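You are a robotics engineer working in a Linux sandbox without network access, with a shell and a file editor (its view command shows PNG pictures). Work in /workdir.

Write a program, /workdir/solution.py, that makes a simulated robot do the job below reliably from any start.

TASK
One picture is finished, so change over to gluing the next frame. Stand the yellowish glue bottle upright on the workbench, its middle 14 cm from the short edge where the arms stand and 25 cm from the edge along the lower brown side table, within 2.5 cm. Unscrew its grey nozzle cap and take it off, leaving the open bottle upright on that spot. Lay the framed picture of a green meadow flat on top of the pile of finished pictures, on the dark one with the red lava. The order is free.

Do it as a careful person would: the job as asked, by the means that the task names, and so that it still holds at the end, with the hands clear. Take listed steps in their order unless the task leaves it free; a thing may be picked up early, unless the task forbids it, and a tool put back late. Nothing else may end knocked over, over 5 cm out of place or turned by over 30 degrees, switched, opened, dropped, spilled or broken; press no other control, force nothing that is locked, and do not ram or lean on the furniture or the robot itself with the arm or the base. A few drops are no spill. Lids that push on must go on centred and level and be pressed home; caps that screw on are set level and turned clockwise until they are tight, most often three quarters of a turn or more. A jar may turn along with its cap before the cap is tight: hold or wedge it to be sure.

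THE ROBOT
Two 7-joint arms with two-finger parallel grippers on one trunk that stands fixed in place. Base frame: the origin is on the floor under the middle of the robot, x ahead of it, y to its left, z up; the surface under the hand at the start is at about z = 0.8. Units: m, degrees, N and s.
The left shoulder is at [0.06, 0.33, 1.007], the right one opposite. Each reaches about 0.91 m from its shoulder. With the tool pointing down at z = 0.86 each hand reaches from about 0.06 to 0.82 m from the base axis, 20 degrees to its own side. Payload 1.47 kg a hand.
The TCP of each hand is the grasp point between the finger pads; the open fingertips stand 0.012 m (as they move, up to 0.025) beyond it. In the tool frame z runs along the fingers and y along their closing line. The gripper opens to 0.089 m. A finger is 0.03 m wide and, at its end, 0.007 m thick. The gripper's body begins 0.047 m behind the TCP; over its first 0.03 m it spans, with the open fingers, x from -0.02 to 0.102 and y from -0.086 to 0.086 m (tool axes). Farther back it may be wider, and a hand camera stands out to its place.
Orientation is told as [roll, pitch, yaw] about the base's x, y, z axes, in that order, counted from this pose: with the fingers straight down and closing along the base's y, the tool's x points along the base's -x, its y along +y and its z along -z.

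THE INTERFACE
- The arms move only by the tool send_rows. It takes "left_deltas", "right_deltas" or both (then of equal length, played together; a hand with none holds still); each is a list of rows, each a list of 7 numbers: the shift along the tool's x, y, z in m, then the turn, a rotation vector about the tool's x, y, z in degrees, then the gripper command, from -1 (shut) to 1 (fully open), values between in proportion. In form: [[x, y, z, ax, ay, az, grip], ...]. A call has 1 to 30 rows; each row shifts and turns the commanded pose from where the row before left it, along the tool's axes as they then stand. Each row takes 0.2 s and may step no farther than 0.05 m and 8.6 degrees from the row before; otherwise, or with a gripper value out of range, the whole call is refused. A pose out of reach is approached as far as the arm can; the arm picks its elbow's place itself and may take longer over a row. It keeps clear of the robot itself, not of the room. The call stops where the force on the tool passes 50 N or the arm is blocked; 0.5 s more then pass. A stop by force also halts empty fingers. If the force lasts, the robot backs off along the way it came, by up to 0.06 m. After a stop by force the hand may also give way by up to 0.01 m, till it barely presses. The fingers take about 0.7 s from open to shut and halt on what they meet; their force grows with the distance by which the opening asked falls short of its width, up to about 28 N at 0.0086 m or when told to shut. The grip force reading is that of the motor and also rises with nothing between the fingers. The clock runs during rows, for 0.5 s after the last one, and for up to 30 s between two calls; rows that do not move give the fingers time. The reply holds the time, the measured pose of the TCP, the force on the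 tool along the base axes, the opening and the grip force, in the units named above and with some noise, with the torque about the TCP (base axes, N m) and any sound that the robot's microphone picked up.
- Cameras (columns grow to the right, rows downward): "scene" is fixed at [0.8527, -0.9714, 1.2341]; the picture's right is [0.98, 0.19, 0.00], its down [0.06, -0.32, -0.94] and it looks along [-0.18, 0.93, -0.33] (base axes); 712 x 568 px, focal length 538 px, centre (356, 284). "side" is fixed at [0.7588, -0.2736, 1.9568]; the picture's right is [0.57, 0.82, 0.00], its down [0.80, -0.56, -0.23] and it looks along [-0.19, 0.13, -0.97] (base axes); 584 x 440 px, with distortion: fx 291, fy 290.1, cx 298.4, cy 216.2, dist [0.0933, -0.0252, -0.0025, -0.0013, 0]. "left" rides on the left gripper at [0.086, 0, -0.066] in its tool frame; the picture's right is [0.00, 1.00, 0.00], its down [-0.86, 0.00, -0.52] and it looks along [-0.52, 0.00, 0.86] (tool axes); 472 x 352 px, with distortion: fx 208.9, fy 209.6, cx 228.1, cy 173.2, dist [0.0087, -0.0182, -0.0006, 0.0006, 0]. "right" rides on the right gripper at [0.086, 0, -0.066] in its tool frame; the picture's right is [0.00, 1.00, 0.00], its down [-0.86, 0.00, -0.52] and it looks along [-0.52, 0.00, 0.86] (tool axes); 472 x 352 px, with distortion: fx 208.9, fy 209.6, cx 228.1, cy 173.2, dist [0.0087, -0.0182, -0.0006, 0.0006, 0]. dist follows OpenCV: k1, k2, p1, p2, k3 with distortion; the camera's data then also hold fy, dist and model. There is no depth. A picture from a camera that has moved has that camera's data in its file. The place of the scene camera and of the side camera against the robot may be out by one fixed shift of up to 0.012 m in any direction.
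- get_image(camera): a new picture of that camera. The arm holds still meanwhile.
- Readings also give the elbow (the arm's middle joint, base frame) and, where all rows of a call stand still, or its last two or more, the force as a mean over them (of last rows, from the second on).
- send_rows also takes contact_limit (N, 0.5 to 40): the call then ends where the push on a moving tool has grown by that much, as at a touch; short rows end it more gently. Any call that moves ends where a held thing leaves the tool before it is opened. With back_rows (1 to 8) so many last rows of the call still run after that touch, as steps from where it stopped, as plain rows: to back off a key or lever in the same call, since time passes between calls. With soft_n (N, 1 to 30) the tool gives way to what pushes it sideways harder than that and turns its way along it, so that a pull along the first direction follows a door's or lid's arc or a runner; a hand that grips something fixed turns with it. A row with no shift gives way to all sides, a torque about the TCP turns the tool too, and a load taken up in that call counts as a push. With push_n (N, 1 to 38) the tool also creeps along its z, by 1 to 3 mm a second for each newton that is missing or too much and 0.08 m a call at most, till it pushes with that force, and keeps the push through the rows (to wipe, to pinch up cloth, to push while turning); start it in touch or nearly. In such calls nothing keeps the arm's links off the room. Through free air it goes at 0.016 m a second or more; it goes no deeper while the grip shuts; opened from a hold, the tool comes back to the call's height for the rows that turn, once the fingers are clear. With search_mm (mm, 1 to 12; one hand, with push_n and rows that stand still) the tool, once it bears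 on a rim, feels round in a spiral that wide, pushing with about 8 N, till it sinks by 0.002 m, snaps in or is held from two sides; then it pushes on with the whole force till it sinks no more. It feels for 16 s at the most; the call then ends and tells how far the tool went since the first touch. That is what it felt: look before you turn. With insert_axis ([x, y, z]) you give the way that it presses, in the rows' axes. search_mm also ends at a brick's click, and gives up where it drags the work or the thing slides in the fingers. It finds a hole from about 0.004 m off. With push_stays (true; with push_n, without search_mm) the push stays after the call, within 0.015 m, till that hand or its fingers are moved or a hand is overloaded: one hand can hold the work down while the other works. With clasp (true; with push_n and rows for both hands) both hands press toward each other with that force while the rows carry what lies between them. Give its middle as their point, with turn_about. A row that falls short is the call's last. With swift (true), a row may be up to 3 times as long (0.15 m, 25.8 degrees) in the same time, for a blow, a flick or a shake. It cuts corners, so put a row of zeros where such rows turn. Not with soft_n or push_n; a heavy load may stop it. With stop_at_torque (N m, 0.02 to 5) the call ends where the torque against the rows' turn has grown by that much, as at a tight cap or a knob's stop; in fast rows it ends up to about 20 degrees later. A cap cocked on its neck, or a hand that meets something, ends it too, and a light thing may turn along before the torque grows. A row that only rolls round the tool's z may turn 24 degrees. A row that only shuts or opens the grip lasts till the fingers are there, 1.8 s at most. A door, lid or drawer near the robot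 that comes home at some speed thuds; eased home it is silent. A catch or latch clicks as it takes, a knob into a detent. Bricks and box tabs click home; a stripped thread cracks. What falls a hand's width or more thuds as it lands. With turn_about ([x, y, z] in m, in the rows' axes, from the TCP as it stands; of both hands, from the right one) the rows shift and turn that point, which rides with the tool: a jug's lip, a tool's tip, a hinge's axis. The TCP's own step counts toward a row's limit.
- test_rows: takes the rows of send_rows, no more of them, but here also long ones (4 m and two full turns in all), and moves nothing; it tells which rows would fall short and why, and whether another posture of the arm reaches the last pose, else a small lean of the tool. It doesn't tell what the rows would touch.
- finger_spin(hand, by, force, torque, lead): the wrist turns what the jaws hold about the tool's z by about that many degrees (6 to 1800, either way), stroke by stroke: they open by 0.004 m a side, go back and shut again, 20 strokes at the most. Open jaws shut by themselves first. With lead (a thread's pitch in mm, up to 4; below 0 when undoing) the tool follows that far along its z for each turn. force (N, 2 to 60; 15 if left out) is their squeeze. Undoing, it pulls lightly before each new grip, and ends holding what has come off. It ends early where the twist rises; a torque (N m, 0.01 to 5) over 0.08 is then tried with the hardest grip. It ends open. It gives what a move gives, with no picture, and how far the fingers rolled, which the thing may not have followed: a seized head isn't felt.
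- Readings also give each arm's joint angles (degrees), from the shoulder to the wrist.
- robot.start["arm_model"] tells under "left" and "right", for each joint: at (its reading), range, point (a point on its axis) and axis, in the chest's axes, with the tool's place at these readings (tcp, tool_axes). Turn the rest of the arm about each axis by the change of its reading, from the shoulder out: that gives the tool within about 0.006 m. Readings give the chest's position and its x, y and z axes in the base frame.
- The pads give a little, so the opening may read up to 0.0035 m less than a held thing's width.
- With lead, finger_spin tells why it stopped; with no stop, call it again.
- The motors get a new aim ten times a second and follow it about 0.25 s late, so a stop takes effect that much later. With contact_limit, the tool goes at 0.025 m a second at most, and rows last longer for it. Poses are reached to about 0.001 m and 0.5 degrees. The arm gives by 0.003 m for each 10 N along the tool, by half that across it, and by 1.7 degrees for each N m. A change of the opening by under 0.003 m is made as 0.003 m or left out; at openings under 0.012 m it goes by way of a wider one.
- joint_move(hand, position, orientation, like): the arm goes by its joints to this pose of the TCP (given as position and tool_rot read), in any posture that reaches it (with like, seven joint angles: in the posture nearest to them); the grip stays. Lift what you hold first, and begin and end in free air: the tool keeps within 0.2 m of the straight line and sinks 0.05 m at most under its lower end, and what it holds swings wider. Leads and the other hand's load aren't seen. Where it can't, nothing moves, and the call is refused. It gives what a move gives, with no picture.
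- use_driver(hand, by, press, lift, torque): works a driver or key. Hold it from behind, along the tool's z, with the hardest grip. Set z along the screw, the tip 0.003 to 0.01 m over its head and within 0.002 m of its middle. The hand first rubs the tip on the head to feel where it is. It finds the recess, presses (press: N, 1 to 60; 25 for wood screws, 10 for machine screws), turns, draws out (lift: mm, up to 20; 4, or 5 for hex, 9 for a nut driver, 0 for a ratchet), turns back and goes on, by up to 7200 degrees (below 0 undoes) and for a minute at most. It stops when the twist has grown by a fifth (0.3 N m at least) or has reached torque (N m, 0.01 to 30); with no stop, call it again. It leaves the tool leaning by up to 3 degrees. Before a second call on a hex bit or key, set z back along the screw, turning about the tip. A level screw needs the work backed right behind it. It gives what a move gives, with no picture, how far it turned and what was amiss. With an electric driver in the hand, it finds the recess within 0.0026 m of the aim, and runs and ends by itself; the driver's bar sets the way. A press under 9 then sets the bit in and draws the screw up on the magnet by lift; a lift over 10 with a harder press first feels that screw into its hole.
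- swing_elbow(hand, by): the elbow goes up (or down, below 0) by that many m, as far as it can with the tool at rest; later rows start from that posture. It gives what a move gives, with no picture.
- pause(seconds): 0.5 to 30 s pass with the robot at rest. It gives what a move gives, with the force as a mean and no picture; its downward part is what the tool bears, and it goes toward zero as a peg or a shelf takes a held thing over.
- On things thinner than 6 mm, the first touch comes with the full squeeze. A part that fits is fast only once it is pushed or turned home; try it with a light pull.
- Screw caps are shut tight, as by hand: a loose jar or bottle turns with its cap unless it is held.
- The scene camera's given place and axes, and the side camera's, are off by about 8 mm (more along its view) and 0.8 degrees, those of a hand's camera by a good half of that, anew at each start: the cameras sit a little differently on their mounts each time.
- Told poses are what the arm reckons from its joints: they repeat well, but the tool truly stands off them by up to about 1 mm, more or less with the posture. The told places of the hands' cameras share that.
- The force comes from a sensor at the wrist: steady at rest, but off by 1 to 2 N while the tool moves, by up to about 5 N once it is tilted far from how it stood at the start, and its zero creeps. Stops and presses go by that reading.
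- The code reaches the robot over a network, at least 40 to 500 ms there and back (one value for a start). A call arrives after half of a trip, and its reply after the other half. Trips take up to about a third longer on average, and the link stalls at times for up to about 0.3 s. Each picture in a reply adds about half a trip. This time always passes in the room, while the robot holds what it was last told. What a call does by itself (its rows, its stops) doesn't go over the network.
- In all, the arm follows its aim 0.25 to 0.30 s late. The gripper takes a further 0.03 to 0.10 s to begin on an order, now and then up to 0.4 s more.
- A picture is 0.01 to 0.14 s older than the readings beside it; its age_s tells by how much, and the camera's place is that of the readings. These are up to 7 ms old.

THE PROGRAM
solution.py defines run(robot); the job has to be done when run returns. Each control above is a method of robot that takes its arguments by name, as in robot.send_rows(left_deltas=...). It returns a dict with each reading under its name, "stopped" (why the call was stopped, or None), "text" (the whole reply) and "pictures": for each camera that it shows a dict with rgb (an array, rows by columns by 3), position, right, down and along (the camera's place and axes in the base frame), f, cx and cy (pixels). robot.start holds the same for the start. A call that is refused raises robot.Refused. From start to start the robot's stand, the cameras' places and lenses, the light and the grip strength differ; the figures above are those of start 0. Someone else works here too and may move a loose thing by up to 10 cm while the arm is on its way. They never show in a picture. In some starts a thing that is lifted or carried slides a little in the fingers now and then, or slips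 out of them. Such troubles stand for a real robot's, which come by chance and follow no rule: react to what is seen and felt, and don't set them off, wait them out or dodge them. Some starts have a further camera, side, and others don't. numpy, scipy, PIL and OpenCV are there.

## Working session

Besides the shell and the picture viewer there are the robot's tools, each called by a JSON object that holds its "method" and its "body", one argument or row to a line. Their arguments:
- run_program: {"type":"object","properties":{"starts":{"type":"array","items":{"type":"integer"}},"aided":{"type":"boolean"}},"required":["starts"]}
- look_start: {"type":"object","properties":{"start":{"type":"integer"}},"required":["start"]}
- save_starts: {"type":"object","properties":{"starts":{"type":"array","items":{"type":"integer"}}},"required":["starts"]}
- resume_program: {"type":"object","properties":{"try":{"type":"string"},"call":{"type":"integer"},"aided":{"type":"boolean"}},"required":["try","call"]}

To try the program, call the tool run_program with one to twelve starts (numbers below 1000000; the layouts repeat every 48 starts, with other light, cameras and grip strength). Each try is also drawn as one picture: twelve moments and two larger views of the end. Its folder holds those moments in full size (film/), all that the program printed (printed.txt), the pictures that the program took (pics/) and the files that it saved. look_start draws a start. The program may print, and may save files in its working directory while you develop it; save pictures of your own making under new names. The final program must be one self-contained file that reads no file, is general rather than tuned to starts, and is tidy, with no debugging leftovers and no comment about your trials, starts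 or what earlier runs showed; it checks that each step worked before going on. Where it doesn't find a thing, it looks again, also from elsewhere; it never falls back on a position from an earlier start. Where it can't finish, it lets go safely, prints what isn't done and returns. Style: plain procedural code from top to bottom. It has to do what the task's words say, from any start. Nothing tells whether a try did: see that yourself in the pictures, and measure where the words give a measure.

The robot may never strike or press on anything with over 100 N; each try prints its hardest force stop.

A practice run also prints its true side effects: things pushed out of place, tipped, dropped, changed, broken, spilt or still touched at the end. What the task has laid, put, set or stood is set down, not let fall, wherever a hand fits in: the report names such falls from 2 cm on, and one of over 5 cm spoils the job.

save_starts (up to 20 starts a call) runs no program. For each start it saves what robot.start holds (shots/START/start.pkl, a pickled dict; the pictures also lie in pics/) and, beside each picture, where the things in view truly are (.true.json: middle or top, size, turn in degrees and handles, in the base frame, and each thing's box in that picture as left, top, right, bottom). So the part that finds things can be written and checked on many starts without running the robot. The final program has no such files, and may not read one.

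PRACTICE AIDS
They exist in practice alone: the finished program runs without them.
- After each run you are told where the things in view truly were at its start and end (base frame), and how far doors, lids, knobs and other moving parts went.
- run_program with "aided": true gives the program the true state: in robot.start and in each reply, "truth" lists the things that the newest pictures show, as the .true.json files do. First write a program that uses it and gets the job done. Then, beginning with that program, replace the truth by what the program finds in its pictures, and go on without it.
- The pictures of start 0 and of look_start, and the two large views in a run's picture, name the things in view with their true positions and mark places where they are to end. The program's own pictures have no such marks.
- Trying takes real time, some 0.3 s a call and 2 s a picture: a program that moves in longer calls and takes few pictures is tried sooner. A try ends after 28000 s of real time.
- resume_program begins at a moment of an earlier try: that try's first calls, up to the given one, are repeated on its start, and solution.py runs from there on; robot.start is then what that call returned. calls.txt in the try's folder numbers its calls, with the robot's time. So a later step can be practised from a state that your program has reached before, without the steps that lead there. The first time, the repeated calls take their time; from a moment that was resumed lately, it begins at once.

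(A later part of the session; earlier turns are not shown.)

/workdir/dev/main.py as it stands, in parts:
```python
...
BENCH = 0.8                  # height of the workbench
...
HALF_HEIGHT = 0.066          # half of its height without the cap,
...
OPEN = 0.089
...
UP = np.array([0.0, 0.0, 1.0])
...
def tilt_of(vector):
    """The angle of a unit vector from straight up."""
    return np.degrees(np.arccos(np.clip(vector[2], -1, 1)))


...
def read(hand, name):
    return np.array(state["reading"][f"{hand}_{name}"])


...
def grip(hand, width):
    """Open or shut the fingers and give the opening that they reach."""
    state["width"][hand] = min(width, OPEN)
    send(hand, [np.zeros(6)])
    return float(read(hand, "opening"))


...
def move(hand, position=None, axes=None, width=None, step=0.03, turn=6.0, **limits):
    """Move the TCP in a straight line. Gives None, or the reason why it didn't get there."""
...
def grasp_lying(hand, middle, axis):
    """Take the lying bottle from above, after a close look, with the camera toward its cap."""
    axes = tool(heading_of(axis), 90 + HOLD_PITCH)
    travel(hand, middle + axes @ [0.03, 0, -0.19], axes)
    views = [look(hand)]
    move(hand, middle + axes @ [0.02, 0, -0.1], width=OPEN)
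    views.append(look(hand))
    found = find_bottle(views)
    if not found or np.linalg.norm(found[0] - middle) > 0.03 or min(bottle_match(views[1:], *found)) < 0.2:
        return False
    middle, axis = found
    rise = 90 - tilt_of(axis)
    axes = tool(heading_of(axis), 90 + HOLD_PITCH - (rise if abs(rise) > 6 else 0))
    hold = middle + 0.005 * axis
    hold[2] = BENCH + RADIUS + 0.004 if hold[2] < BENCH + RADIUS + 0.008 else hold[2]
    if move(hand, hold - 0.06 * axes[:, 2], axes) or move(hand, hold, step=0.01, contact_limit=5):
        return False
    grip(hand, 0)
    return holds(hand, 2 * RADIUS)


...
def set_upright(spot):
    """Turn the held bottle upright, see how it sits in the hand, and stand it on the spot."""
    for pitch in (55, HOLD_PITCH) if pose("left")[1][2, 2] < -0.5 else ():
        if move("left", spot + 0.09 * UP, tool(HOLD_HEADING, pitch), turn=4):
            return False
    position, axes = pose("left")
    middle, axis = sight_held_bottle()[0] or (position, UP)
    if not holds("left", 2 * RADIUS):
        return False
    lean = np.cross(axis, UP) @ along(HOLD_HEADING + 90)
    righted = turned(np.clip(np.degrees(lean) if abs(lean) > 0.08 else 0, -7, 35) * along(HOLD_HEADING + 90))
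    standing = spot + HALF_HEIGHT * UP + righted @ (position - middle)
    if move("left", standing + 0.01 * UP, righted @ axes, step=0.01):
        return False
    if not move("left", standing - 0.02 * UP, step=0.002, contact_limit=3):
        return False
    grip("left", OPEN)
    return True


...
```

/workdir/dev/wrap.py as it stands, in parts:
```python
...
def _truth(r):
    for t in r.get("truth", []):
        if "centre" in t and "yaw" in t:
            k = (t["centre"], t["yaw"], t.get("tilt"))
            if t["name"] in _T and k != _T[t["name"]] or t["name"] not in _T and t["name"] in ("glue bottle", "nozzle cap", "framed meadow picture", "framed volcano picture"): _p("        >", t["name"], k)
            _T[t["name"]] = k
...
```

```bash
cd /workdir; sed -i 's/if t\["name"\] in _T and k != _T\[t\["name"\]\] or/if t["name"] != "board offcut" and t["name"] in _T and k != _T[t["name"]] or/' dev/wrap.py; grep -v "board offcut" runs/019_start4/log.txt | sed -n '75,175p' | cut -c1-250
```

```text
56 call joint l t115 [0.5499, 0.4606, 1.2404] [-0.2, 54.1, 125.1] F [-1.5, 0.8, -1.2] M [-0.18, -0.22, 0.12] o 0.0888 0.1 q [-6, 2, -33, 87, 55, 94, -91]  
    = find_spot [ 0.3442 -0.1678  0.8   ] 0.0s
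57 call image right #17
58 call joint l t118 [0.3999, 0.0798, 1.1999] [-0.2, 24.9, 180.0] F [-0.8, 0.1, -1.1] M [-0.01, -0.18, 0.0] o 0.0888 0.1 q [42, -22, 3, 108, -17, 77, 46]  
59 call image left #18
    = fit_bottle (array([0.3759, 0.1477, 0.8307]), 66, np.float64(91.1), [[0.8100000023841858, 0.0], [0.800000011920929, 0.6100000143051147]]) 0.4s
    = fit_bottle None 0.4s
60 call joint l t121 [0.4008, 0.2056, 1.0126] [0.2, -10.0, -114.0] F [-0.2, 0.6, -0.5] M [-0.1, -0.03, 0.02] o 0.0888 0.1 q [12, -21, 1, 131, 11, 72, 76]  
61 call image left #19
62 call send_ l t123 [0.3908, 0.1813, 0.9254] [-0.1, -10.1, -113.9] F [-0.2, 0.0, -0.5] M [-0.02, -0.03, 0.01] o 0.0888 0.0 q [14, -17, 4, 142, 14, 57, 77]  
63 call image left #20
    = fit_bottle (array([0.374 , 0.1464, 0.8368]), 65, np.float64(88.8), [[0.9200000166893005, 0.8700000047683716], [0.9599999785423279, 0.8899999856948853]]) 0.3s
    = fit_bottle None 0.3s
64 call send_ l t125 [0.381, 0.1599, 0.8979] [0.3, -9.8, -115.0] F [-0.3, 0.4, -0.1] M [-0.06, -0.05, 0.02] o 0.0888 0.0 q [16, -15, 7, 145, 15, 51, 78]  
65 call send_ l t128 [0.3757, 0.1509, 0.8368] [0.2, -9.9, -115.0] F [-0.2, 0.4, -0.4] M [-0.07, -0.03, 0.01] o 0.0888 0.0 q [17, -8, 8, 149, 18, 39, 77]  
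66 call send_ l t130 [0.3755, 0.1509, 0.8379] [0.3, -9.8, -115.0] F [-0.6, -0.4, -0.2] M [0.05, -0.1, 0.01] o 0.0672 27.2 q [17, -8, 8, 149, 18, 39, 77]  
        > glue bottle ([0.374, 0.146, 0.834], -25.0, 90)
        > nozzle cap ([0.413, 0.229, 0.834], -25.0, 90)
67 call send_ l t131 [0.3759, 0.1511, 0.8771] [0.1, -9.8, -115.0] F [-0.5, 0.5, -2.1] M [-0.07, -0.08, 0.02] o 0.0672 26.3 q [16, -13, 8, 147, 16, 47, 79]  
        > glue bottle ([0.374, 0.146, 0.873], -25.0, 90)
        > nozzle cap ([0.413, 0.229, 0.873], -25.0, 90)
68 call send_ l t135 [0.3445, -0.1679, 0.8802] [0.5, -9.8, 160.0] F [0.1, -0.1, -2.0] M [-0.01, 0.0, 0.0] o 0.0672 26.2 q [39, 32, 24, 89, -6, 68, 43]  
        > glue bottle ([0.34, -0.167, 0.876], -111.0, 90)
        > nozzle cap ([0.426, -0.198, 0.876], -111.0, 90)
69 call send_ l t138 [0.3441, -0.1673, 0.8907] [-0.1, 35.1, 159.9] F [-0.9, 0.4, -2.5] M [-0.07, -0.17, 0.02] o 0.0672 27.2 q [55, 14, 11, 121, -57, 32, 91]  
        > glue bottle ([0.344, -0.167, 0.885], 171.0, 45)
        > nozzle cap ([0.404, -0.19, 0.949], 171.0, 45)
70 call send_ l t141 [0.3441, -0.1673, 0.8897] [-1.2, 79.8, 158.7] F [0.1, 0.5, -2.8] M [-0.06, -0.15, -0.03] o 0.0672 26.8 q [71, 22, 8, 129, -115, 68, 152]  
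        > glue bottle ([0.348, -0.169, 0.885], 168.0, 1)
        > nozzle cap ([0.348, -0.17, 0.977], 168.0, 1)
71 call joint r t143 [0.3433, -0.1665, 1.1097] [-0.1, 0.0, -110.1] F [-0.2, 0.2, 0.3] M [0.0, -0.04, 0.0] o 0.0888 0.0 q [28, -28, 2, 120, 1, 88, -41]  
        > nozzle cap ([0.348, -0.169, 0.977], 168.0, 1)
        > nozzle cap ([0.348, -0.17, 0.977], 168.0, 1)
72 call image right #21
73 call send_ r t144 [0.3439, -0.1668, 1.1098] [-0.2, -0.2, 159.8] F [0.1, 0.0, 0.0] M [0.01, 0.01, 0.0] o 0.0888 0.1 q [8, -30, 16, 120, 8, 89, 42]  
74 call image right #22
75 call send_ r t146 [0.3444, -0.167, 1.11] [0.1, -0.1, 69.8] F [0.2, -0.2, 0.0] M [0.05, 0.01, 0.0] o 0.0888 0.1 q [-13, -34, 29, 120, 16, 91, 122]  
76 call image right #23
    = fit_bottle (array([ 0.3503, -0.1705,  0.8624]), 131, np.float64(0.9), [[0.6499999761581421, 0.75], [0.7699999809265137, 0.7900000214576721], [0.7900000214576721, 0.6700000166893005]]) 0.4s
77 call send_ l t148 [0.3387, -0.1648, 0.9036] [-1.1, 79.8, 158.8] F [-0.6, 1.1, -3.3] M [-0.09, -0.23, -0.07] o 0.0672 26.5 q [71, 19, 8, 130, -113, 68, 150]  
        > glue bottle ([0.342, -0.166, 0.899], 168.0, 1)
        > nozzle cap ([0.343, -0.167, 0.991], 168.0, 1)
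78 call send_ l t152 [0.3377, -0.1648, 0.8726] [-1.2, 79.8, 158.7] F [-0.2, 0.9, -2.9] M [-0.08, -0.17, -0.07] o 0.0672 26.4 q [74, 24, 6, 129, -114, 69, 154]  
        > glue bottle ([0.341, -0.166, 0.868], 168.0, 1)
        > nozzle cap ([0.342, -0.167, 0.96], 168.0, 1)
79 call joint r t156 [0.3798, -0.5002, 1.2001] [0.0, 39.9, -130.2] F [0.2, 0.1, 0.3] M [-0.05, 0.04, 0.02] o 0.0888 0.1 q [31, -47, -50, 110, 1, 85, -64]  
80 call send_ l t158 [0.3382, -0.1652, 0.8707] [-0.6, 79.8, 159.3] F [-0.3, 0.8, -1.9] M [-0.14, -0.2, -0.09] o 0.0672 27.0 q [74, 24, 6, 129, -114, 69, 154] STOP stopped in row 3 (left hand): the force on the tool changed by as much 
        > glue bottle ([0.342, -0.167, 0.866], 168.0, 0)
        > nozzle cap ([0.342, -0.167, 0.958], 168.0, 0)
81 call send_ l t159 [0.3382, -0.1652, 0.8707] [-0.6, 79.9, 159.3] F [-0.3, 0.8, -1.2] M [-0.08, -0.17, -0.05] o 0.0884 0.0 q [74, 24, 6, 129, -114, 69, 154]  
        > nozzle cap ([0.342, -0.167, 0.957], 168.0, 0)
82 call send_ l t160 [0.2736, -0.1408, 0.8827] [-0.6, 79.9, 159.3] F [-0.5, 0.8, -1.2] M [-0.08, -0.19, -0.05] o 0.0884 0.0 q [78, 19, 11, 136, -106, 75, 154]  
83 call send_ l t162 [0.2734, -0.1402, 1.0697] [-0.7, 79.8, 159.3] F [-0.4, 1.1, -1.5] M [-0.1, -0.22, -0.09] o 0.0884 0.0 q [75, -8, 12, 135, -95, 64, 126]  
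84 call joint l t168 [0.5498, 0.4601, 1.2402] [-0.3, 53.9, 124.7] F [-0.7, 0.7, -1.3] M [-0.18, -0.14, 0.05] o 0.0884 0.1 q [-15, 2, -24, 87, 55, 94, -91]  
85 call image right #24
86 call joint l t171 [0.3994, 0.0799, 1.2] [-0.3, 25.2, 179.7] F [-0.6, 0.0, -0.6] M [0.01, -0.12, 0.0] o 0.0884 0.0 q [42, -23, 3, 108, -17, 77, 46]  
87 call image left #25
    = fit_bottle (array([ 0.3391, -0.151 ,  0.8342]), 99, np.float64(87.2), [[0.6299999952316284, 0.6000000238418579], [0.30000001192092896, 0.0]]) 0.4s
    = fit_bottle (array([ 0.3423, -0.1693,  0.8593]), 87, np.float64(1.7), [[0.75, 0.75], [0.3799999952316284, 0.0]]) 0.3s
88 call joint l t175 [0.2534, -0.1373, 1.0813] [-0.9, 79.9, 159.1] F [-0.5, 1.0, -1.0] M [-0.07, -0.16, -0.07] o 0.0884 0.1 q [80, -9, 11, 135, -92, 67, 124]  
89 call send_ l t177 [0.2541, -0.1371, 0.9016] [-0.4, 80.0, 159.6] F [0.0, 0.9, -1.2] M [-0.07, -0.16, -0.08] o 0.0884 0.1 q [82, 15, 10, 137, -102, 75, 152]  
90 call send_ l t181 [0.3364, -0.1669, 0.8662] [-0.1, 80.0, 160.0] F [-0.1, 0.7, -1.3] M [-0.09, -0.19, -0.05] o 0.0884 0.1 q [76, 25, 5, 128, -114, 70, 155]  
91 call send_ l t183 [0.3361, -0.1667, 0.8661] [-0.4, 80.0, 159.7] F [-0.2, 0.9, -1.1] M [-0.09, -0.16, -0.1] o 0.0672 27.3 q [76, 25, 5, 128, -114, 70, 155]  
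        > glue bottle ([0.342, -0.169, 0.866], 166.0, 0)
        > nozzle cap ([0.342, -0.169, 0.957], 166.0, 0)
92 call send_ l t184 [0.3361, -0.1667, 0.9057] [-0.4, 79.9, 159.7] F [-0.4, 1.0, -2.8] M [-0.07, -0.16, -0.07] o 0.0672 26.5 q [75, 19, 5, 130, -112, 67, 150]  
        > glue bottle ([0.341, -0.169, 0.905], 166.0, 0)
        > nozzle cap ([0.341, -0.169, 0.997], 166.0, 0)
93 call send_ l t185 [0.3444, -0.1685, 0.9007] [-0.5, 80.0, 159.6] F [-0.5, 0.8, -3.3] M [-0.09, -0.22, -0.05] o 0.0672 26.2 q [74, 20, 5, 129, -113, 67, 151]  
        > glue bottle ([0.35, -0.171, 0.9], 166.0, 0)
        > nozzle cap ([0.35, -0.171, 0.992], 166.0, 0)
94 call joint r t187 [0.3441, -0.1682, 1.1098] [-0.1, 0.0, -110.2] F [0.1, -0.1, 0.3] M [0.02, -0.01, 0.0] o 0.0888 0.1 q [28, -28, 2, 120, 1, 88, -41]  
        > glue bottle ([0.35, -0.17, 0.9], 166.0, 0)
        > nozzle cap ([0.35, -0.17, 0.992], 166.0, 0)
95 call image right #26
96 call send_ r t189 [0.3445, -0.1688, 1.1098] [-0.2, 0.0, 159.8] F [-0.1, -0.1, 0.0] M [0.03, -0.03, -0.01] o 0.0888 0.0 q [8, -30, 15, 120, 8, 89, 41]  
97 call image right #27
98 call send_ r t190 [0.3443, -0.1689, 1.1099] [0.0, -0.1, 69.7] F [0.5, -0.2, 0.3] M [0.02, 0.07, 0.0] o 0.0888 0.0 q [-13, -35, 29, 120, 16, 91, 122]  
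        > nozzle cap ([0.35, -0.171, 0.992], 166.0, 0)
        > nozzle cap ([0.35, -0.17, 0.992], 166.0, 0)
99 call image right #28
    = fit_bottle (array([ 0.3518, -0.1698,  0.8781]), 158, np.float64(0.9), [[0.699999988079071, 0.75], [0.800000011920929, 0.800000011920929], [0.7900000214576721, 0.6399999856948853]]) 0.4s
100 call send_ l t192 [0.3364, -0.1661, 0.8986] [-0.3, 80.0, 159.8] F [-0.3, 0.9, -3.0] M [-0.08, -0.19, -0.07] o 0.0672 27.3 q [75, 20, 5, 130, -113, 68, 151]  
        > glue bottle ([0.342, -0.168, 0.898], 166.0, 0)
        > nozzle cap ([0.342, -0.168, 0.99], 166.0, 0)
101 call send_ l t196 [0.3378, -0.1666, 0.8683] [-0.5, 80.0, 159.6] F [-0.3, 1.0, -2.6] M [-0.06, -0.13, -0.07] o 0.0672 26.8 q [75, 25, 5, 128, -114, 70, 154]  
        > glue bottle ([0.343, -0.169, 0.868], 166.0, 0)
        > nozzle cap ([0.343, -0.169, 0.96], 166.0, 0)
102 call joint r t200 [0.3798, -0.5001, 1.1999] [0.1, 40.1, -129.7] F [0.2, 0.0, 0.4] M [-0.04, 0.05, 0.04] o 0.0888 0.1 q [31, -47, -50, 110, 1, 85, -64]  
103 call send_ l t202 [0.3382, -0.1672, 0.8662] [-0.3, 80.0, 159.7] F [-0.1, 0.2, -1.5] M [-0.08, -0.17, 0.0] o 0.0672 26.5 q [74, 26, 5, 128, -114, 70, 155] STOP stopped in row 3 (left hand): the force on the tool changed by as much 
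        > glue bottle ([0.344, -0.169, 0.866], 166.0, 0)
        > nozzle cap ([0.344, -0.169, 0.957], 166.0, 0)
104 call send_ l t203 [0.3382, -0.1673, 0.8662] [-0.3, 80.0, 159.7] F [-0.5, 0.5, -1.2] M [-0.07, -0.18, 0.01] o 0.0884 0.0 q [74, 26, 5, 128, -114, 70, 155]  
105 call send_ l t205 [0.2733, -0.1428, 0.8779] [0.5, 80.0, 160.3] F [-0.5, 0.6, -1.6] M [-0.09, -0.23, -0.02] o 0.0884 0.0 q [79, 20, 10, 135, -107, 75, 155]  
106 call send_ l t207 [0.2728, -0.1423, 1.0703] [0.4, 80.0, 160.3] F [-0.7, 0.9, -1.2] M [-0.08, -0.19, -0.05] o 0.0884 0.1 q [75, -7, 12, 135, -95, 65, 127]  
107 call joint l t212 [0.5494, 0.46, 1.2407] [-0.4, 53.9, 124.9] F [-1.0, 0.5, -1.2] M [-0.16, -0.16, 0.09] o 0.0884 0.0 q [-17, 1, -22, 87, 54, 94, -91]  
108 call image right #29
109 call joint l t216 [0.3996, 0.0802, 1.2] [0.2, 25.0, -180.0] F [-1.0, 0.2, -0.2] M [-0.02, -0.13, 0.0] o 0.0884 0.0 q [42, -23, 3, 108, -16, 76, 46]  
110 call image left #30
    = fit_bottle (array([ 0.3419, -0.1632,  0.834 ]), 98, np.float64(86.0), [[0.6299999952316284, 0.6399999856948853], [0.28999999165534973, 0.0]]) 0.3s
    = fit_bottle (array([ 0.3436, -0.1727,  0.8596]), 85, np.float64(2.7), [[0.7400000095367432, 0.7900000214576721], [0.4000000059604645, 0.0]]) 0.3s
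```

```bash
cd /workdir; grep -v "board offcut" runs/019_start0/log.txt | sed -n '72,260p' | cut -c1-215 | grep -v "image"
```

```text
    = find_picture ('green', (array([ 0.9251, -0.1986,  0.8999]), np.float64(-86.8), np.float64(0.0), array([0.41, 0.24, 0.09, 0.27], dtype=float32))) 3.5s
55 call joint r t113 [0.3798, -0.5003, 1.1998] [0.1, 40.1, -130.2] F [0.2, 0.5, -1.2] M [0.03, -0.04, -0.03] o 0.089 0.0 q [30, -47, -50, 110, 1, 85, -64]  
56 call joint l t115 [0.5496, 0.4598, 1.2397] [0.2, 53.9, 125.0] F [-0.6, -0.3, 0.2] M [0.04, -0.05, 0.08] o 0.089 0.0 q [-9, 2, -31, 86, 55, 95, -91]  
    = find_spot [ 0.4454 -0.1694  0.8   ] 0.0s
58 call joint l t119 [0.3997, 0.0804, 1.2] [0.0, 25.0, -180.0] F [-0.5, -0.2, -0.1] M [0.03, -0.07, 0.0] o 0.089 0.0 q [40, -23, 4, 108, -16, 76, 45]  
    = fit_bottle (array([0.4787, 0.1477, 0.8347]), 65, np.float64(97.0), [[0.7599999904632568, 0.0], [0.800000011920929, 0.6899999976158142]]) 0.4s
    = fit_bottle (array([0.4794, 0.1512, 0.865 ]), 64, np.float64(28.1), [[0.33000001311302185, 0.0], [0.8299999833106995, 0.6000000238418579]]) 0.4s
60 call joint l t122 [0.5053, 0.2047, 1.0162] [0.0, -9.8, -114.8] F [-0.3, -0.5, 0.1] M [0.07, -0.06, 0.0] o 0.089 0.3 q [42, -2, -31, 110, 9, 74, 74]  
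62 call send_ l t123 [0.4939, 0.1803, 0.9305] [0.1, -9.8, -114.9] F [-0.3, -0.2, 0.5] M [0.05, -0.07, 0.02] o 0.089 0.2 q [43, 2, -28, 122, 12, 59, 73]  
    = fit_bottle (array([0.478 , 0.149 , 0.8388]), 64, np.float64(88.9), [[0.9399999976158142, 0.9100000262260437], [0.9599999785423279, 0.9100000262260437]]) 0.3s
    = fit_bottle None 0.3s
64 call send_ l t125 [0.4845, 0.1629, 0.8968] [0.0, -10.3, -115.8] F [-0.4, 0.0, 0.0] M [0.0, -0.08, 0.01] o 0.089 0.0 q [44, 4, -27, 125, 15, 54, 72]  
65 call send_ l t128 [0.4803, 0.155, 0.8376] [0.0, -10.3, -115.7] F [-0.2, 0.0, 0.3] M [0.0, -0.05, 0.01] o 0.089 0.1 q [43, 10, -25, 128, 21, 45, 68]  
66 call send_ l t130 [0.4804, 0.155, 0.838] [0.0, -10.3, -115.7] F [-0.4, -0.3, 0.6] M [0.07, -0.08, 0.01] o 0.0672 27.5 q [43, 10, -25, 128, 21, 45, 68]  
67 call send_ l t131 [0.4799, 0.1541, 0.8774] [0.0, -10.3, -115.7] F [-0.1, -0.5, -1.9] M [0.08, -0.04, 0.0] o 0.0672 27.9 q [44, 5, -25, 127, 16, 51, 72]  
        > glue bottle ([0.475, 0.145, 0.873], -26.0, 90)
        > nozzle cap ([0.514, 0.228, 0.873], -26.0, 90)
68 call send_ l t135 [0.4455, -0.169, 0.8794] [-0.1, -10.3, 160.1] F [-0.3, -0.1, -1.4] M [-0.01, -0.08, -0.01] o 0.0672 28.2 q [54, 45, -6, 64, 10, 80, 27]  
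        > glue bottle ([0.435, -0.166, 0.871], -126.0, 88)
        > nozzle cap ([0.521, -0.198, 0.875], -126.0, 88)
69 call send_ l t138 [0.4454, -0.1693, 0.8914] [0.1, 34.9, 159.9] F [-0.3, -0.2, -2.1] M [0.02, -0.09, 0.02] o 0.0672 28.2 q [84, 24, -31, 114, -27, 18, 62]  
        > glue bottle ([0.443, -0.169, 0.879], 169.0, 43)
        > nozzle cap ([0.501, -0.191, 0.947], 169.0, 43)
70 call send_ l t142 [0.4449, -0.1696, 0.8896] [-0.5, 80.4, 159.4] F [-0.9, -0.3, -1.9] M [0.01, -0.05, 0.07] o 0.0672 27.7 q [116, 68, -51, 116, 67, -34, 12]  
        > glue bottle ([0.451, -0.174, 0.881], 167.0, 3)
        > nozzle cap ([0.447, -0.172, 0.972], 167.0, 3)
71 call joint r t145 [0.4446, -0.1705, 1.1114] [0.0, 0.1, -110.2] F [-0.1, -0.3, -0.1] M [0.03, -0.01, 0.0] o 0.089 0.1 q [23, -12, -1, 106, 0, 86, -47]  
        > glue bottle ([0.451, -0.173, 0.88], 167.0, 3)
73 call send_ r t146 [0.4447, -0.1709, 1.1108] [-0.1, 0.0, 160.1] F [-0.2, 0.1, 0.0] M [-0.02, -0.03, 0.01] o 0.089 0.0 q [15, -12, 7, 106, 2, 86, 41]  
75 call send_ r t149 [0.4447, -0.1695, 1.1102] [-0.1, -0.1, 70.1] F [0.1, 0.2, 0.0] M [-0.02, 0.0, 0.0] o 0.089 0.1 q [6, -12, 14, 106, 3, 86, 130]  
    = fit_bottle (array([ 0.4514, -0.1755,  0.8596]), 134, np.float64(2.7), [[0.7200000286102295, 0.6800000071525574], [0.7900000214576721, 0.75], [0.8299999833106995, 0.6600000262260437]]) 0.4s
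77 call send_ l t150 [0.4394, -0.1635, 0.9057] [-0.5, 80.2, 159.4] F [-0.9, -0.5, -1.8] M [0.01, -0.05, 0.1] o 0.0672 27.6 q [118, 65, -52, 118, 66, -34, 11]  
        > glue bottle ([0.445, -0.167, 0.897], 167.0, 3)
        > nozzle cap ([0.441, -0.166, 0.988], 167.0, 3)
78 call send_ l t154 [0.4383, -0.1635, 0.8804] [-0.2, 80.2, 159.8] F [-0.8, -0.2, 0.4] M [0.02, 0.07, 0.03] o 0.0672 27.8 q [115, 67, -49, 116, 67, -37, 12] STOP stopped in row 15 (left hand): the force on the tool 
        > glue bottle ([0.444, -0.168, 0.867], 167.0, 3)
        > nozzle cap ([0.44, -0.166, 0.959], 167.0, 3)
79 call send_ l t155 [0.4382, -0.1635, 0.8804] [-0.3, 80.2, 159.7] F [-0.9, -0.2, 0.2] M [0.02, 0.0, 0.06] o 0.0883 0.1 q [115, 67, -49, 116, 67, -37, 12]  
        > glue bottle ([0.446, -0.168, 0.866], 167.0, 0)
        > nozzle cap ([0.446, -0.168, 0.957], 167.0, 0)
80 call send_ l t156 [0.4405, -0.1674, 0.8658] [-0.2, 80.2, 159.8] F [-0.8, -0.2, 0.2] M [0.02, -0.02, 0.06] o 0.0883 0.1 q [114, 70, -48, 114, 68, -37, 12]  
81 call send_ l t158 [0.4407, -0.1671, 0.8658] [-0.2, 80.2, 159.8] F [-0.8, -0.1, 0.1] M [-0.01, -0.04, 0.04] o 0.0675 27.9 q [114, 70, -48, 114, 68, -37, 12]  
        > glue bottle ([0.446, -0.171, 0.866], 166.0, 0)
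        > nozzle cap ([0.446, -0.171, 0.957], 166.0, 0)
82 call joint r t162 [0.4414, -0.1675, 1.1103] [0.0, 0.0, -110.1] F [0.2, 0.2, 0.1] M [-0.04, 0.03, 0.0] o 0.089 0.0 q [22, -12, 1, 106, 0, 86, -47]  
84 call send_ r t164 [0.4407, -0.1668, 1.1102] [0.0, 0.1, 159.8] F [0.0, 0.0, 0.6] M [-0.01, 0.0, 0.0] o 0.089 0.0 q [13, -12, 9, 106, 2, 86, 42]  
        > nozzle cap ([0.446, -0.171, 0.958], 166.0, 0)
        > nozzle cap ([0.446, -0.171, 0.957], 166.0, 0)
86 call send_ r t166 [0.4409, -0.1673, 1.11] [-0.1, 0.0, 69.6] F [0.4, 0.0, 0.2] M [-0.01, 0.05, -0.01] o 0.089 0.0 q [4, -13, 16, 106, 4, 86, 130]  
    = fit_bottle (array([ 0.4491, -0.172 ,  0.8422]), 159, np.float64(2.0), [[0.6499999761581421, 0.6700000166893005], [0.8199999928474426, 0.7099999785423279], [0.6399999856948853, 0.6200000047683716]]) 0.4s
88 call send_ r t167 [0.4409, -0.1673, 1.11] [-0.1, 0.0, 69.9] F [0.3, 0.0, 0.3] M [-0.01, 0.03, -0.01] o 0.089 0.1 q [4, -13, 16, 106, 4, 86, 130]  
89 call send_ r t168 [0.4455, -0.1701, 0.9894] [-0.1, 0.0, 69.9] F [0.4, 0.1, 0.6] M [-0.02, 0.06, 0.0] o 0.0547 0.1 q [4, -11, 17, 125, 4, 66, 130]  
90 call send_ r t172 [0.446, -0.1701, 0.949] [-0.1, -0.1, 69.9] F [-0.3, -0.2, 1.3] M [0.01, -0.02, 0.0] o 0.0547 0.1 q [4, -9, 18, 130, 3, 59, 130] STOP stopped in row 16 (right hand): the force on the tool changed
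91 call send_ r t173 [0.446, -0.1709, 0.9511] [-0.1, 0.0, 69.9] F [0.3, 0.1, 0.2] M [-0.01, 0.04, 0.0] o 0.0547 0.1 q [4, -9, 18, 129, 3, 60, 130]  
92 call send_ r t174 [0.446, -0.1708, 0.951] [-0.1, 0.0, 69.9] F [0.4, 0.0, 0.2] M [0.0, 0.06, 0.0] o 0.0547 0.1 q [4, -9, 18, 129, 3, 60, 130]  
93 call send_ r t176 [0.4461, -0.1708, 0.951] [-0.1, -0.1, 69.9] F [0.2, 0.2, 0.1] M [0.01, 0.02, -0.01] o 0.0291 28.4 q [4, -9, 18, 129, 3, 60, 130]  
94 call send_ r t179 [0.4451, -0.1714, 0.9518] [0.0, -0.2, -134.7] F [-0.7, -1.4, 0.0] M [-0.02, 0.05, -0.43] o 0.0291 27.7 q [15, -9, 7, 129, 1, 60, -24]  
        > glue bottle ([0.446, -0.17, 0.866], 168.0, 0)
        > nozzle cap ([0.447, -0.17, 0.958], 172.0, 0)
95 call send_ r t180 [0.4452, -0.1712, 0.9518] [0.0, -0.2, -134.5] F [-0.1, 0.0, 0.4] M [0.0, -0.01, -0.01] o 0.055 0.0 q [15, -9, 7, 129, 1, 60, -24]  
        > glue bottle ([0.446, -0.171, 0.866], 167.0, 0)
        > nozzle cap ([0.446, -0.171, 0.958], 171.0, 0)
96 call send_ r t181 [0.4458, -0.17, 0.955] [0.0, -0.2, -134.0] F [-0.4, 0.0, 0.1] M [0.0, -0.06, 0.0] o 0.055 0.0 q [15, -9, 7, 129, 1, 60, -24]  
97 call send_ r t183 [0.446, -0.1709, 0.9548] [0.1, 0.0, 71.1] F [0.6, 0.1, -0.2] M [-0.02, 0.09, 0.0] o 0.055 0.1 q [4, -10, 18, 129, 3, 60, 129]  
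98 call send_ r t184 [0.4459, -0.1702, 0.9549] [0.1, 0.0, 70.3] F [0.2, 0.1, 0.0] M [-0.01, 0.03, 0.0] o 0.055 0.0 q [4, -10, 18, 129, 3, 60, 129]  
99 call send_ r t185 [0.4461, -0.1705, 0.9492] [0.1, 0.0, 70.3] F [-0.2, -0.3, 0.7] M [0.04, 0.0, 0.0] o 0.055 0.1 q [4, -9, 18, 129, 3, 59, 130] STOP stopped in row 4 (right hand): the force on the tool changed by 
100 call send_ r t186 [0.446, -0.1706, 0.9513] [0.1, 0.0, 70.3] F [0.6, -0.1, 0.1] M [0.02, 0.08, 0.01] o 0.055 0.0 q [4, -9, 18, 129, 3, 60, 129]  
101 call send_ r t187 [0.4478, -0.1701, 0.9488] [-0.6, -0.4, 70.4] F [-2.7, -0.5, 13.1] M [0.03, -0.1, 0.0] o 0.055 0.0 q [4, -9, 18, 130, 3, 58, 129]  
        > nozzle cap ([0.447, -0.171, 0.958], 171.0, 0)
102 call send_ r t189 [0.4474, -0.1696, 0.9487] [0.0, -0.6, 70.4] F [-4.2, 0.0, 14.0] M [0.19, 0.2, -0.02] o 0.0291 27.9 q [4, -9, 18, 130, 4, 59, 129]  
        > glue bottle ([0.447, -0.171, 0.866], 167.0, 0)
        > nozzle cap ([0.447, -0.17, 0.957], 171.0, 0)
103 call send_ r t191 [0.4466, -0.1709, 0.95] [0.1, -0.4, -133.8] F [-5.6, -2.5, 15.7] M [-0.2, 0.54, -0.03] o 0.0291 27.7 q [14, -8, 8, 129, 1, 60, -25]  
        > glue bottle ([0.447, -0.17, 0.866], 167.0, 0)
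        > nozzle cap ([0.447, -0.17, 0.959], -33.0, 0)
104 call send_ r t193 [0.4471, -0.1708, 0.9504] [0.0, -0.6, -133.8] F [0.0, 0.4, 1.1] M [-0.03, -0.04, -0.01] o 0.055 0.0 q [14, -8, 8, 129, 1, 60, -25]  
        > glue bottle ([0.446, -0.171, 0.866], 167.0, 0)
        > nozzle cap ([0.446, -0.171, 0.959], -33.0, 0)
105 call send_ r t194 [0.446, -0.1712, 0.9551] [-0.1, 0.1, -133.8] F [0.0, -0.2, 0.2] M [0.02, -0.01, 0.0] o 0.055 0.0 q [14, -9, 8, 129, 2, 60, -25]  
        > glue bottle ([0.446, -0.17, 0.866], 167.0, 0)
106 call send_ r t196 [0.4459, -0.1702, 0.9552] [-0.3, -0.1, 70.7] F [0.1, 0.1, 0.2] M [-0.02, 0.02, 0.0] o 0.055 0.1 q [2, -10, 19, 129, 4, 60, 129]  
        > glue bottle ([0.446, -0.171, 0.866], 167.0, 0)
107 call send_ r t197 [0.4465, -0.1713, 0.9554] [0.2, 0.2, 70.3] F [0.5, -0.1, 0.3] M [0.01, 0.07, -0.01] o 0.055 0.1 q [2, -9, 19, 128, 4, 61, 129]  
108 call send_ r t198 [0.4463, -0.1711, 0.9504] [0.2, 0.2, 70.4] F [0.3, -0.2, 1.0] M [0.03, 0.04, 0.0] o 0.055 0.0 q [2, -9, 19, 129, 3, 60, 129] STOP stopped in row 4 (right hand): the force on the tool changed by
109 call send_ r t199 [0.4463, -0.1714, 0.9526] [0.2, 0.2, 70.4] F [0.3, -0.2, 0.3] M [0.04, 0.03, 0.0] o 0.055 0.1 q [2, -9, 19, 129, 3, 60, 129]  
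110 call finge r t222 [0.4459, -0.1709, 0.9614] [0.0, -0.1, 0.2] F [0.5, 0.0, -0.1] M [0.0, 0.06, -0.01] o 0.0291 27.9 q [23, -10, 0, 128, 0, 61, -158] STOP it has come off its thread and is still held fingers rolle
        > nozzle cap ([0.447, -0.171, 0.968], 77.0, 0)
111 call send_ r t223 [0.4458, -0.1709, 0.9613] [0.0, 0.0, 0.2] F [0.5, -0.2, 0.0] M [0.02, 0.07, -0.01] o 0.0291 28.1 q [23, -10, 0, 128, 0, 61, -158]  
112 call send_ r t225 [0.4464, -0.171, 0.992] [0.0, -0.1, 0.2] F [0.0, 0.3, 0.1] M [-0.04, 0.0, -0.01] o 0.0291 27.9 q [23, -11, 0, 124, 0, 66, -158]  
        > nozzle cap ([0.447, -0.171, 0.998], 77.0, 0)
113 call send_ r t227 [0.4461, -0.1714, 0.9917] [-0.2, -0.1, 162.3] F [0.0, 0.1, 0.0] M [-0.03, -0.02, 0.0] o 0.0291 27.2 q [6, -11, 15, 124, 3, 66, 37]  
        > nozzle cap ([0.445, -0.171, 1.0], -120.0, 0)
    = free_place [ 0.5757 -0.1822  0.8   ] 0.0s
114 call send_ r t229 [0.5758, -0.1826, 0.9918] [0.1, 0.0, 160.2] F [0.1, 0.2, -0.3] M [-0.04, -0.01, -0.01] o 0.0291 27.6 q [4, 12, 13, 98, -3, 70, 38]  
        > nozzle cap ([0.575, -0.182, 1.0], -122.0, 1)
115 call send_ r t230 [0.5753, -0.1823, 0.8491] [0.1, 0.0, 160.2] F [0.2, 0.4, -0.1] M [-0.06, 0.03, -0.01] o 0.0291 27.8 q [5, 21, 12, 111, -6, 49, 40]  
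        > nozzle cap ([0.574, -0.182, 0.857], -122.0, 1)
116 call send_ r t234 [0.5761, -0.1825, 0.8296] [0.1, 0.0, 160.2] F [0.3, 0.4, 1.0] M [-0.04, 0.06, 0.0] o 0.0291 27.3 q [6, 23, 11, 111, -6, 46, 40] STOP stopped in row 13 (right hand): the force on the tool change
        > nozzle cap ([0.575, -0.182, 0.838], -122.0, 0)
117 call send_ r t235 [0.5761, -0.1825, 0.8296] [0.1, 0.0, 160.2] F [0.3, 0.4, 0.5] M [-0.05, 0.04, 0.01] o 0.0506 0.1 q [6, 23, 11, 111, -6, 46, 40]  
        > nozzle cap ([0.575, -0.182, 0.838], -122.0, 1)
118 call send_ r t236 [0.5761, -0.1825, 0.8297] [0.1, 0.0, 159.7] F [0.2, 0.2, 0.5] M [-0.03, 0.03, 0.0] o 0.0723 0.2 q [6, 23, 11, 111, -6, 46, 40]  
        > nozzle cap ([0.575, -0.182, 0.838], -122.0, 0)
119 call send_ r t237 [0.5751, -0.1823, 0.8994] [0.1, 0.0, 159.7] F [-0.1, 0.1, -0.1] M [-0.03, 0.0, -0.01] o 0.0723 0.1 q [5, 17, 12, 108, -4, 56, 39]  
120 call send_ r t239 [0.5752, -0.1814, 1.0703] [0.1, 0.1, 159.7] F [0.2, 0.1, 0.0] M [-0.01, 0.01, 0.0] o 0.0723 0.1 q [6, 12, 12, 86, -2, 83, 38]  
121 call send_ l t240 [0.44, -0.1672, 0.8659] [0.1, 80.2, 160.2] F [-0.7, -0.1, 0.0] M [0.01, -0.02, 0.03] o 0.0883 0.0 q [114, 70, -48, 114, 68, -37, 12]  
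122 call joint r t243 [0.3796, -0.5005, 1.2001] [-0.2, 40.2, -130.3] F [0.0, 0.8, -0.7] M [-0.04, -0.05, -0.07] o 0.0723 0.1 q [30, -47, -50, 110, 2, 85, -64]  
123 call send_ r t244 [0.3798, -0.5002, 1.2001] [-0.2, 40.1, -130.3] F [0.0, 0.8, -0.6] M [-0.05, -0.03, -0.06] o 0.089 0.2 q [30, -47, -50, 110, 2, 85, -64]  
124 call send_ l t245 [0.44, -0.1671, 0.8659] [0.1, 80.2, 160.1] F [-0.8, -0.2, 0.1] M [0.01, -0.02, 0.07] o 0.0883 0.2 q [114, 70, -48, 114, 68, -37, 12]  
125 call send_ l t246 [0.3746, -0.1431, 0.8781] [0.0, 80.2, 160.0] F [-0.4, -0.2, -0.2] M [0.0, -0.05, 0.05] o 0.0883 0.0 q [121, 61, -43, 123, 75, -44, 6]  
126 call send_ l t249 [0.3749, -0.1428, 1.0698] [0.0, 80.1, 160.1] F [-0.7, -0.1, 0.0] M [0.0, -0.04, 0.05] o 0.0883 0.0 q [133, 35, -60, 120, 88, -40, -34]  
127 call joint l t254 [0.5497, 0.4601, 1.2402] [0.1, 53.9, 125.2] F [-0.6, -0.7, 0.0] M [0.06, -0.07, 0.1] o 0.0883 0.1 q [-5, 2, -34, 87, 55, 95, -91]  
129 call joint l t257 [0.3996, 0.0795, 1.1999] [-0.1, 25.1, 179.8] F [-0.3, -0.5, -0.2] M [0.06, -0.07, 0.02] o 0.0883 0.1 q [40, -23, 4, 108, -16, 76, 45]  
131 call joint l t261 [0.5495, 0.4602, 1.2401] [0.3, 53.9, 125.3] F [-0.6, -0.3, 0.4] M [0.07, -0.05, 0.07] o 0.0883 0.2 q [-16, 2, -24, 86, 55, 94, -91]  
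```

View /workdir/runs/019_start0/film.png

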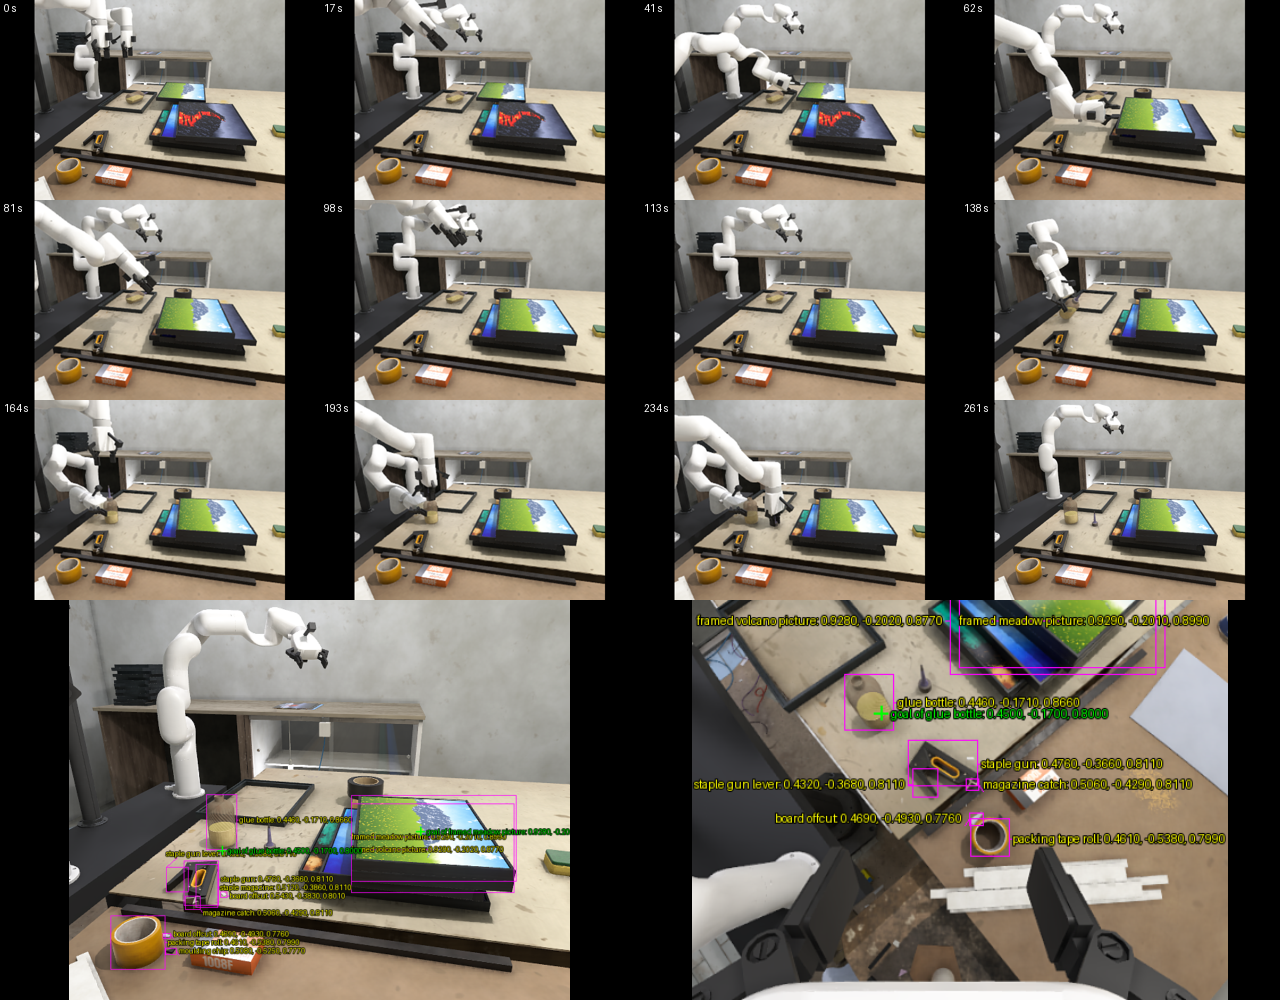

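```bash
cd /workdir; python3 - <<'E'
s=open('dev/main.py').read()
old=s[s.index('    standing = spot + HALF_HEIGHT * UP + righted'):s.index('    grip("left", OPEN)\n    return True')]
new='''    x, y, _ = spot + righted @ (position - middle)
    if move("left", np.array([x, y, position[2]]), righted @ axes, step=0.01):
        return False
    if not move("left", np.array([x, y, BENCH + 0.048]), step=0.002, contact_limit=3):
        return False
'''
s=s.replace(old,new)
s=s.replace('''    middle, axis = found
    rise = 90 - tilt_of(axis)
''','''    middle, axis = found
    rise = 90 - tilt_of(axis)
    if rise > 45:
        return False
''')
open('dev/main.py','w').write(s)
E
cat dev/main.py dev/wrap.py > solution.py; python3 -c "import ast;ast.parse(open('solution.py').read())"
```

```text
(no output)
```

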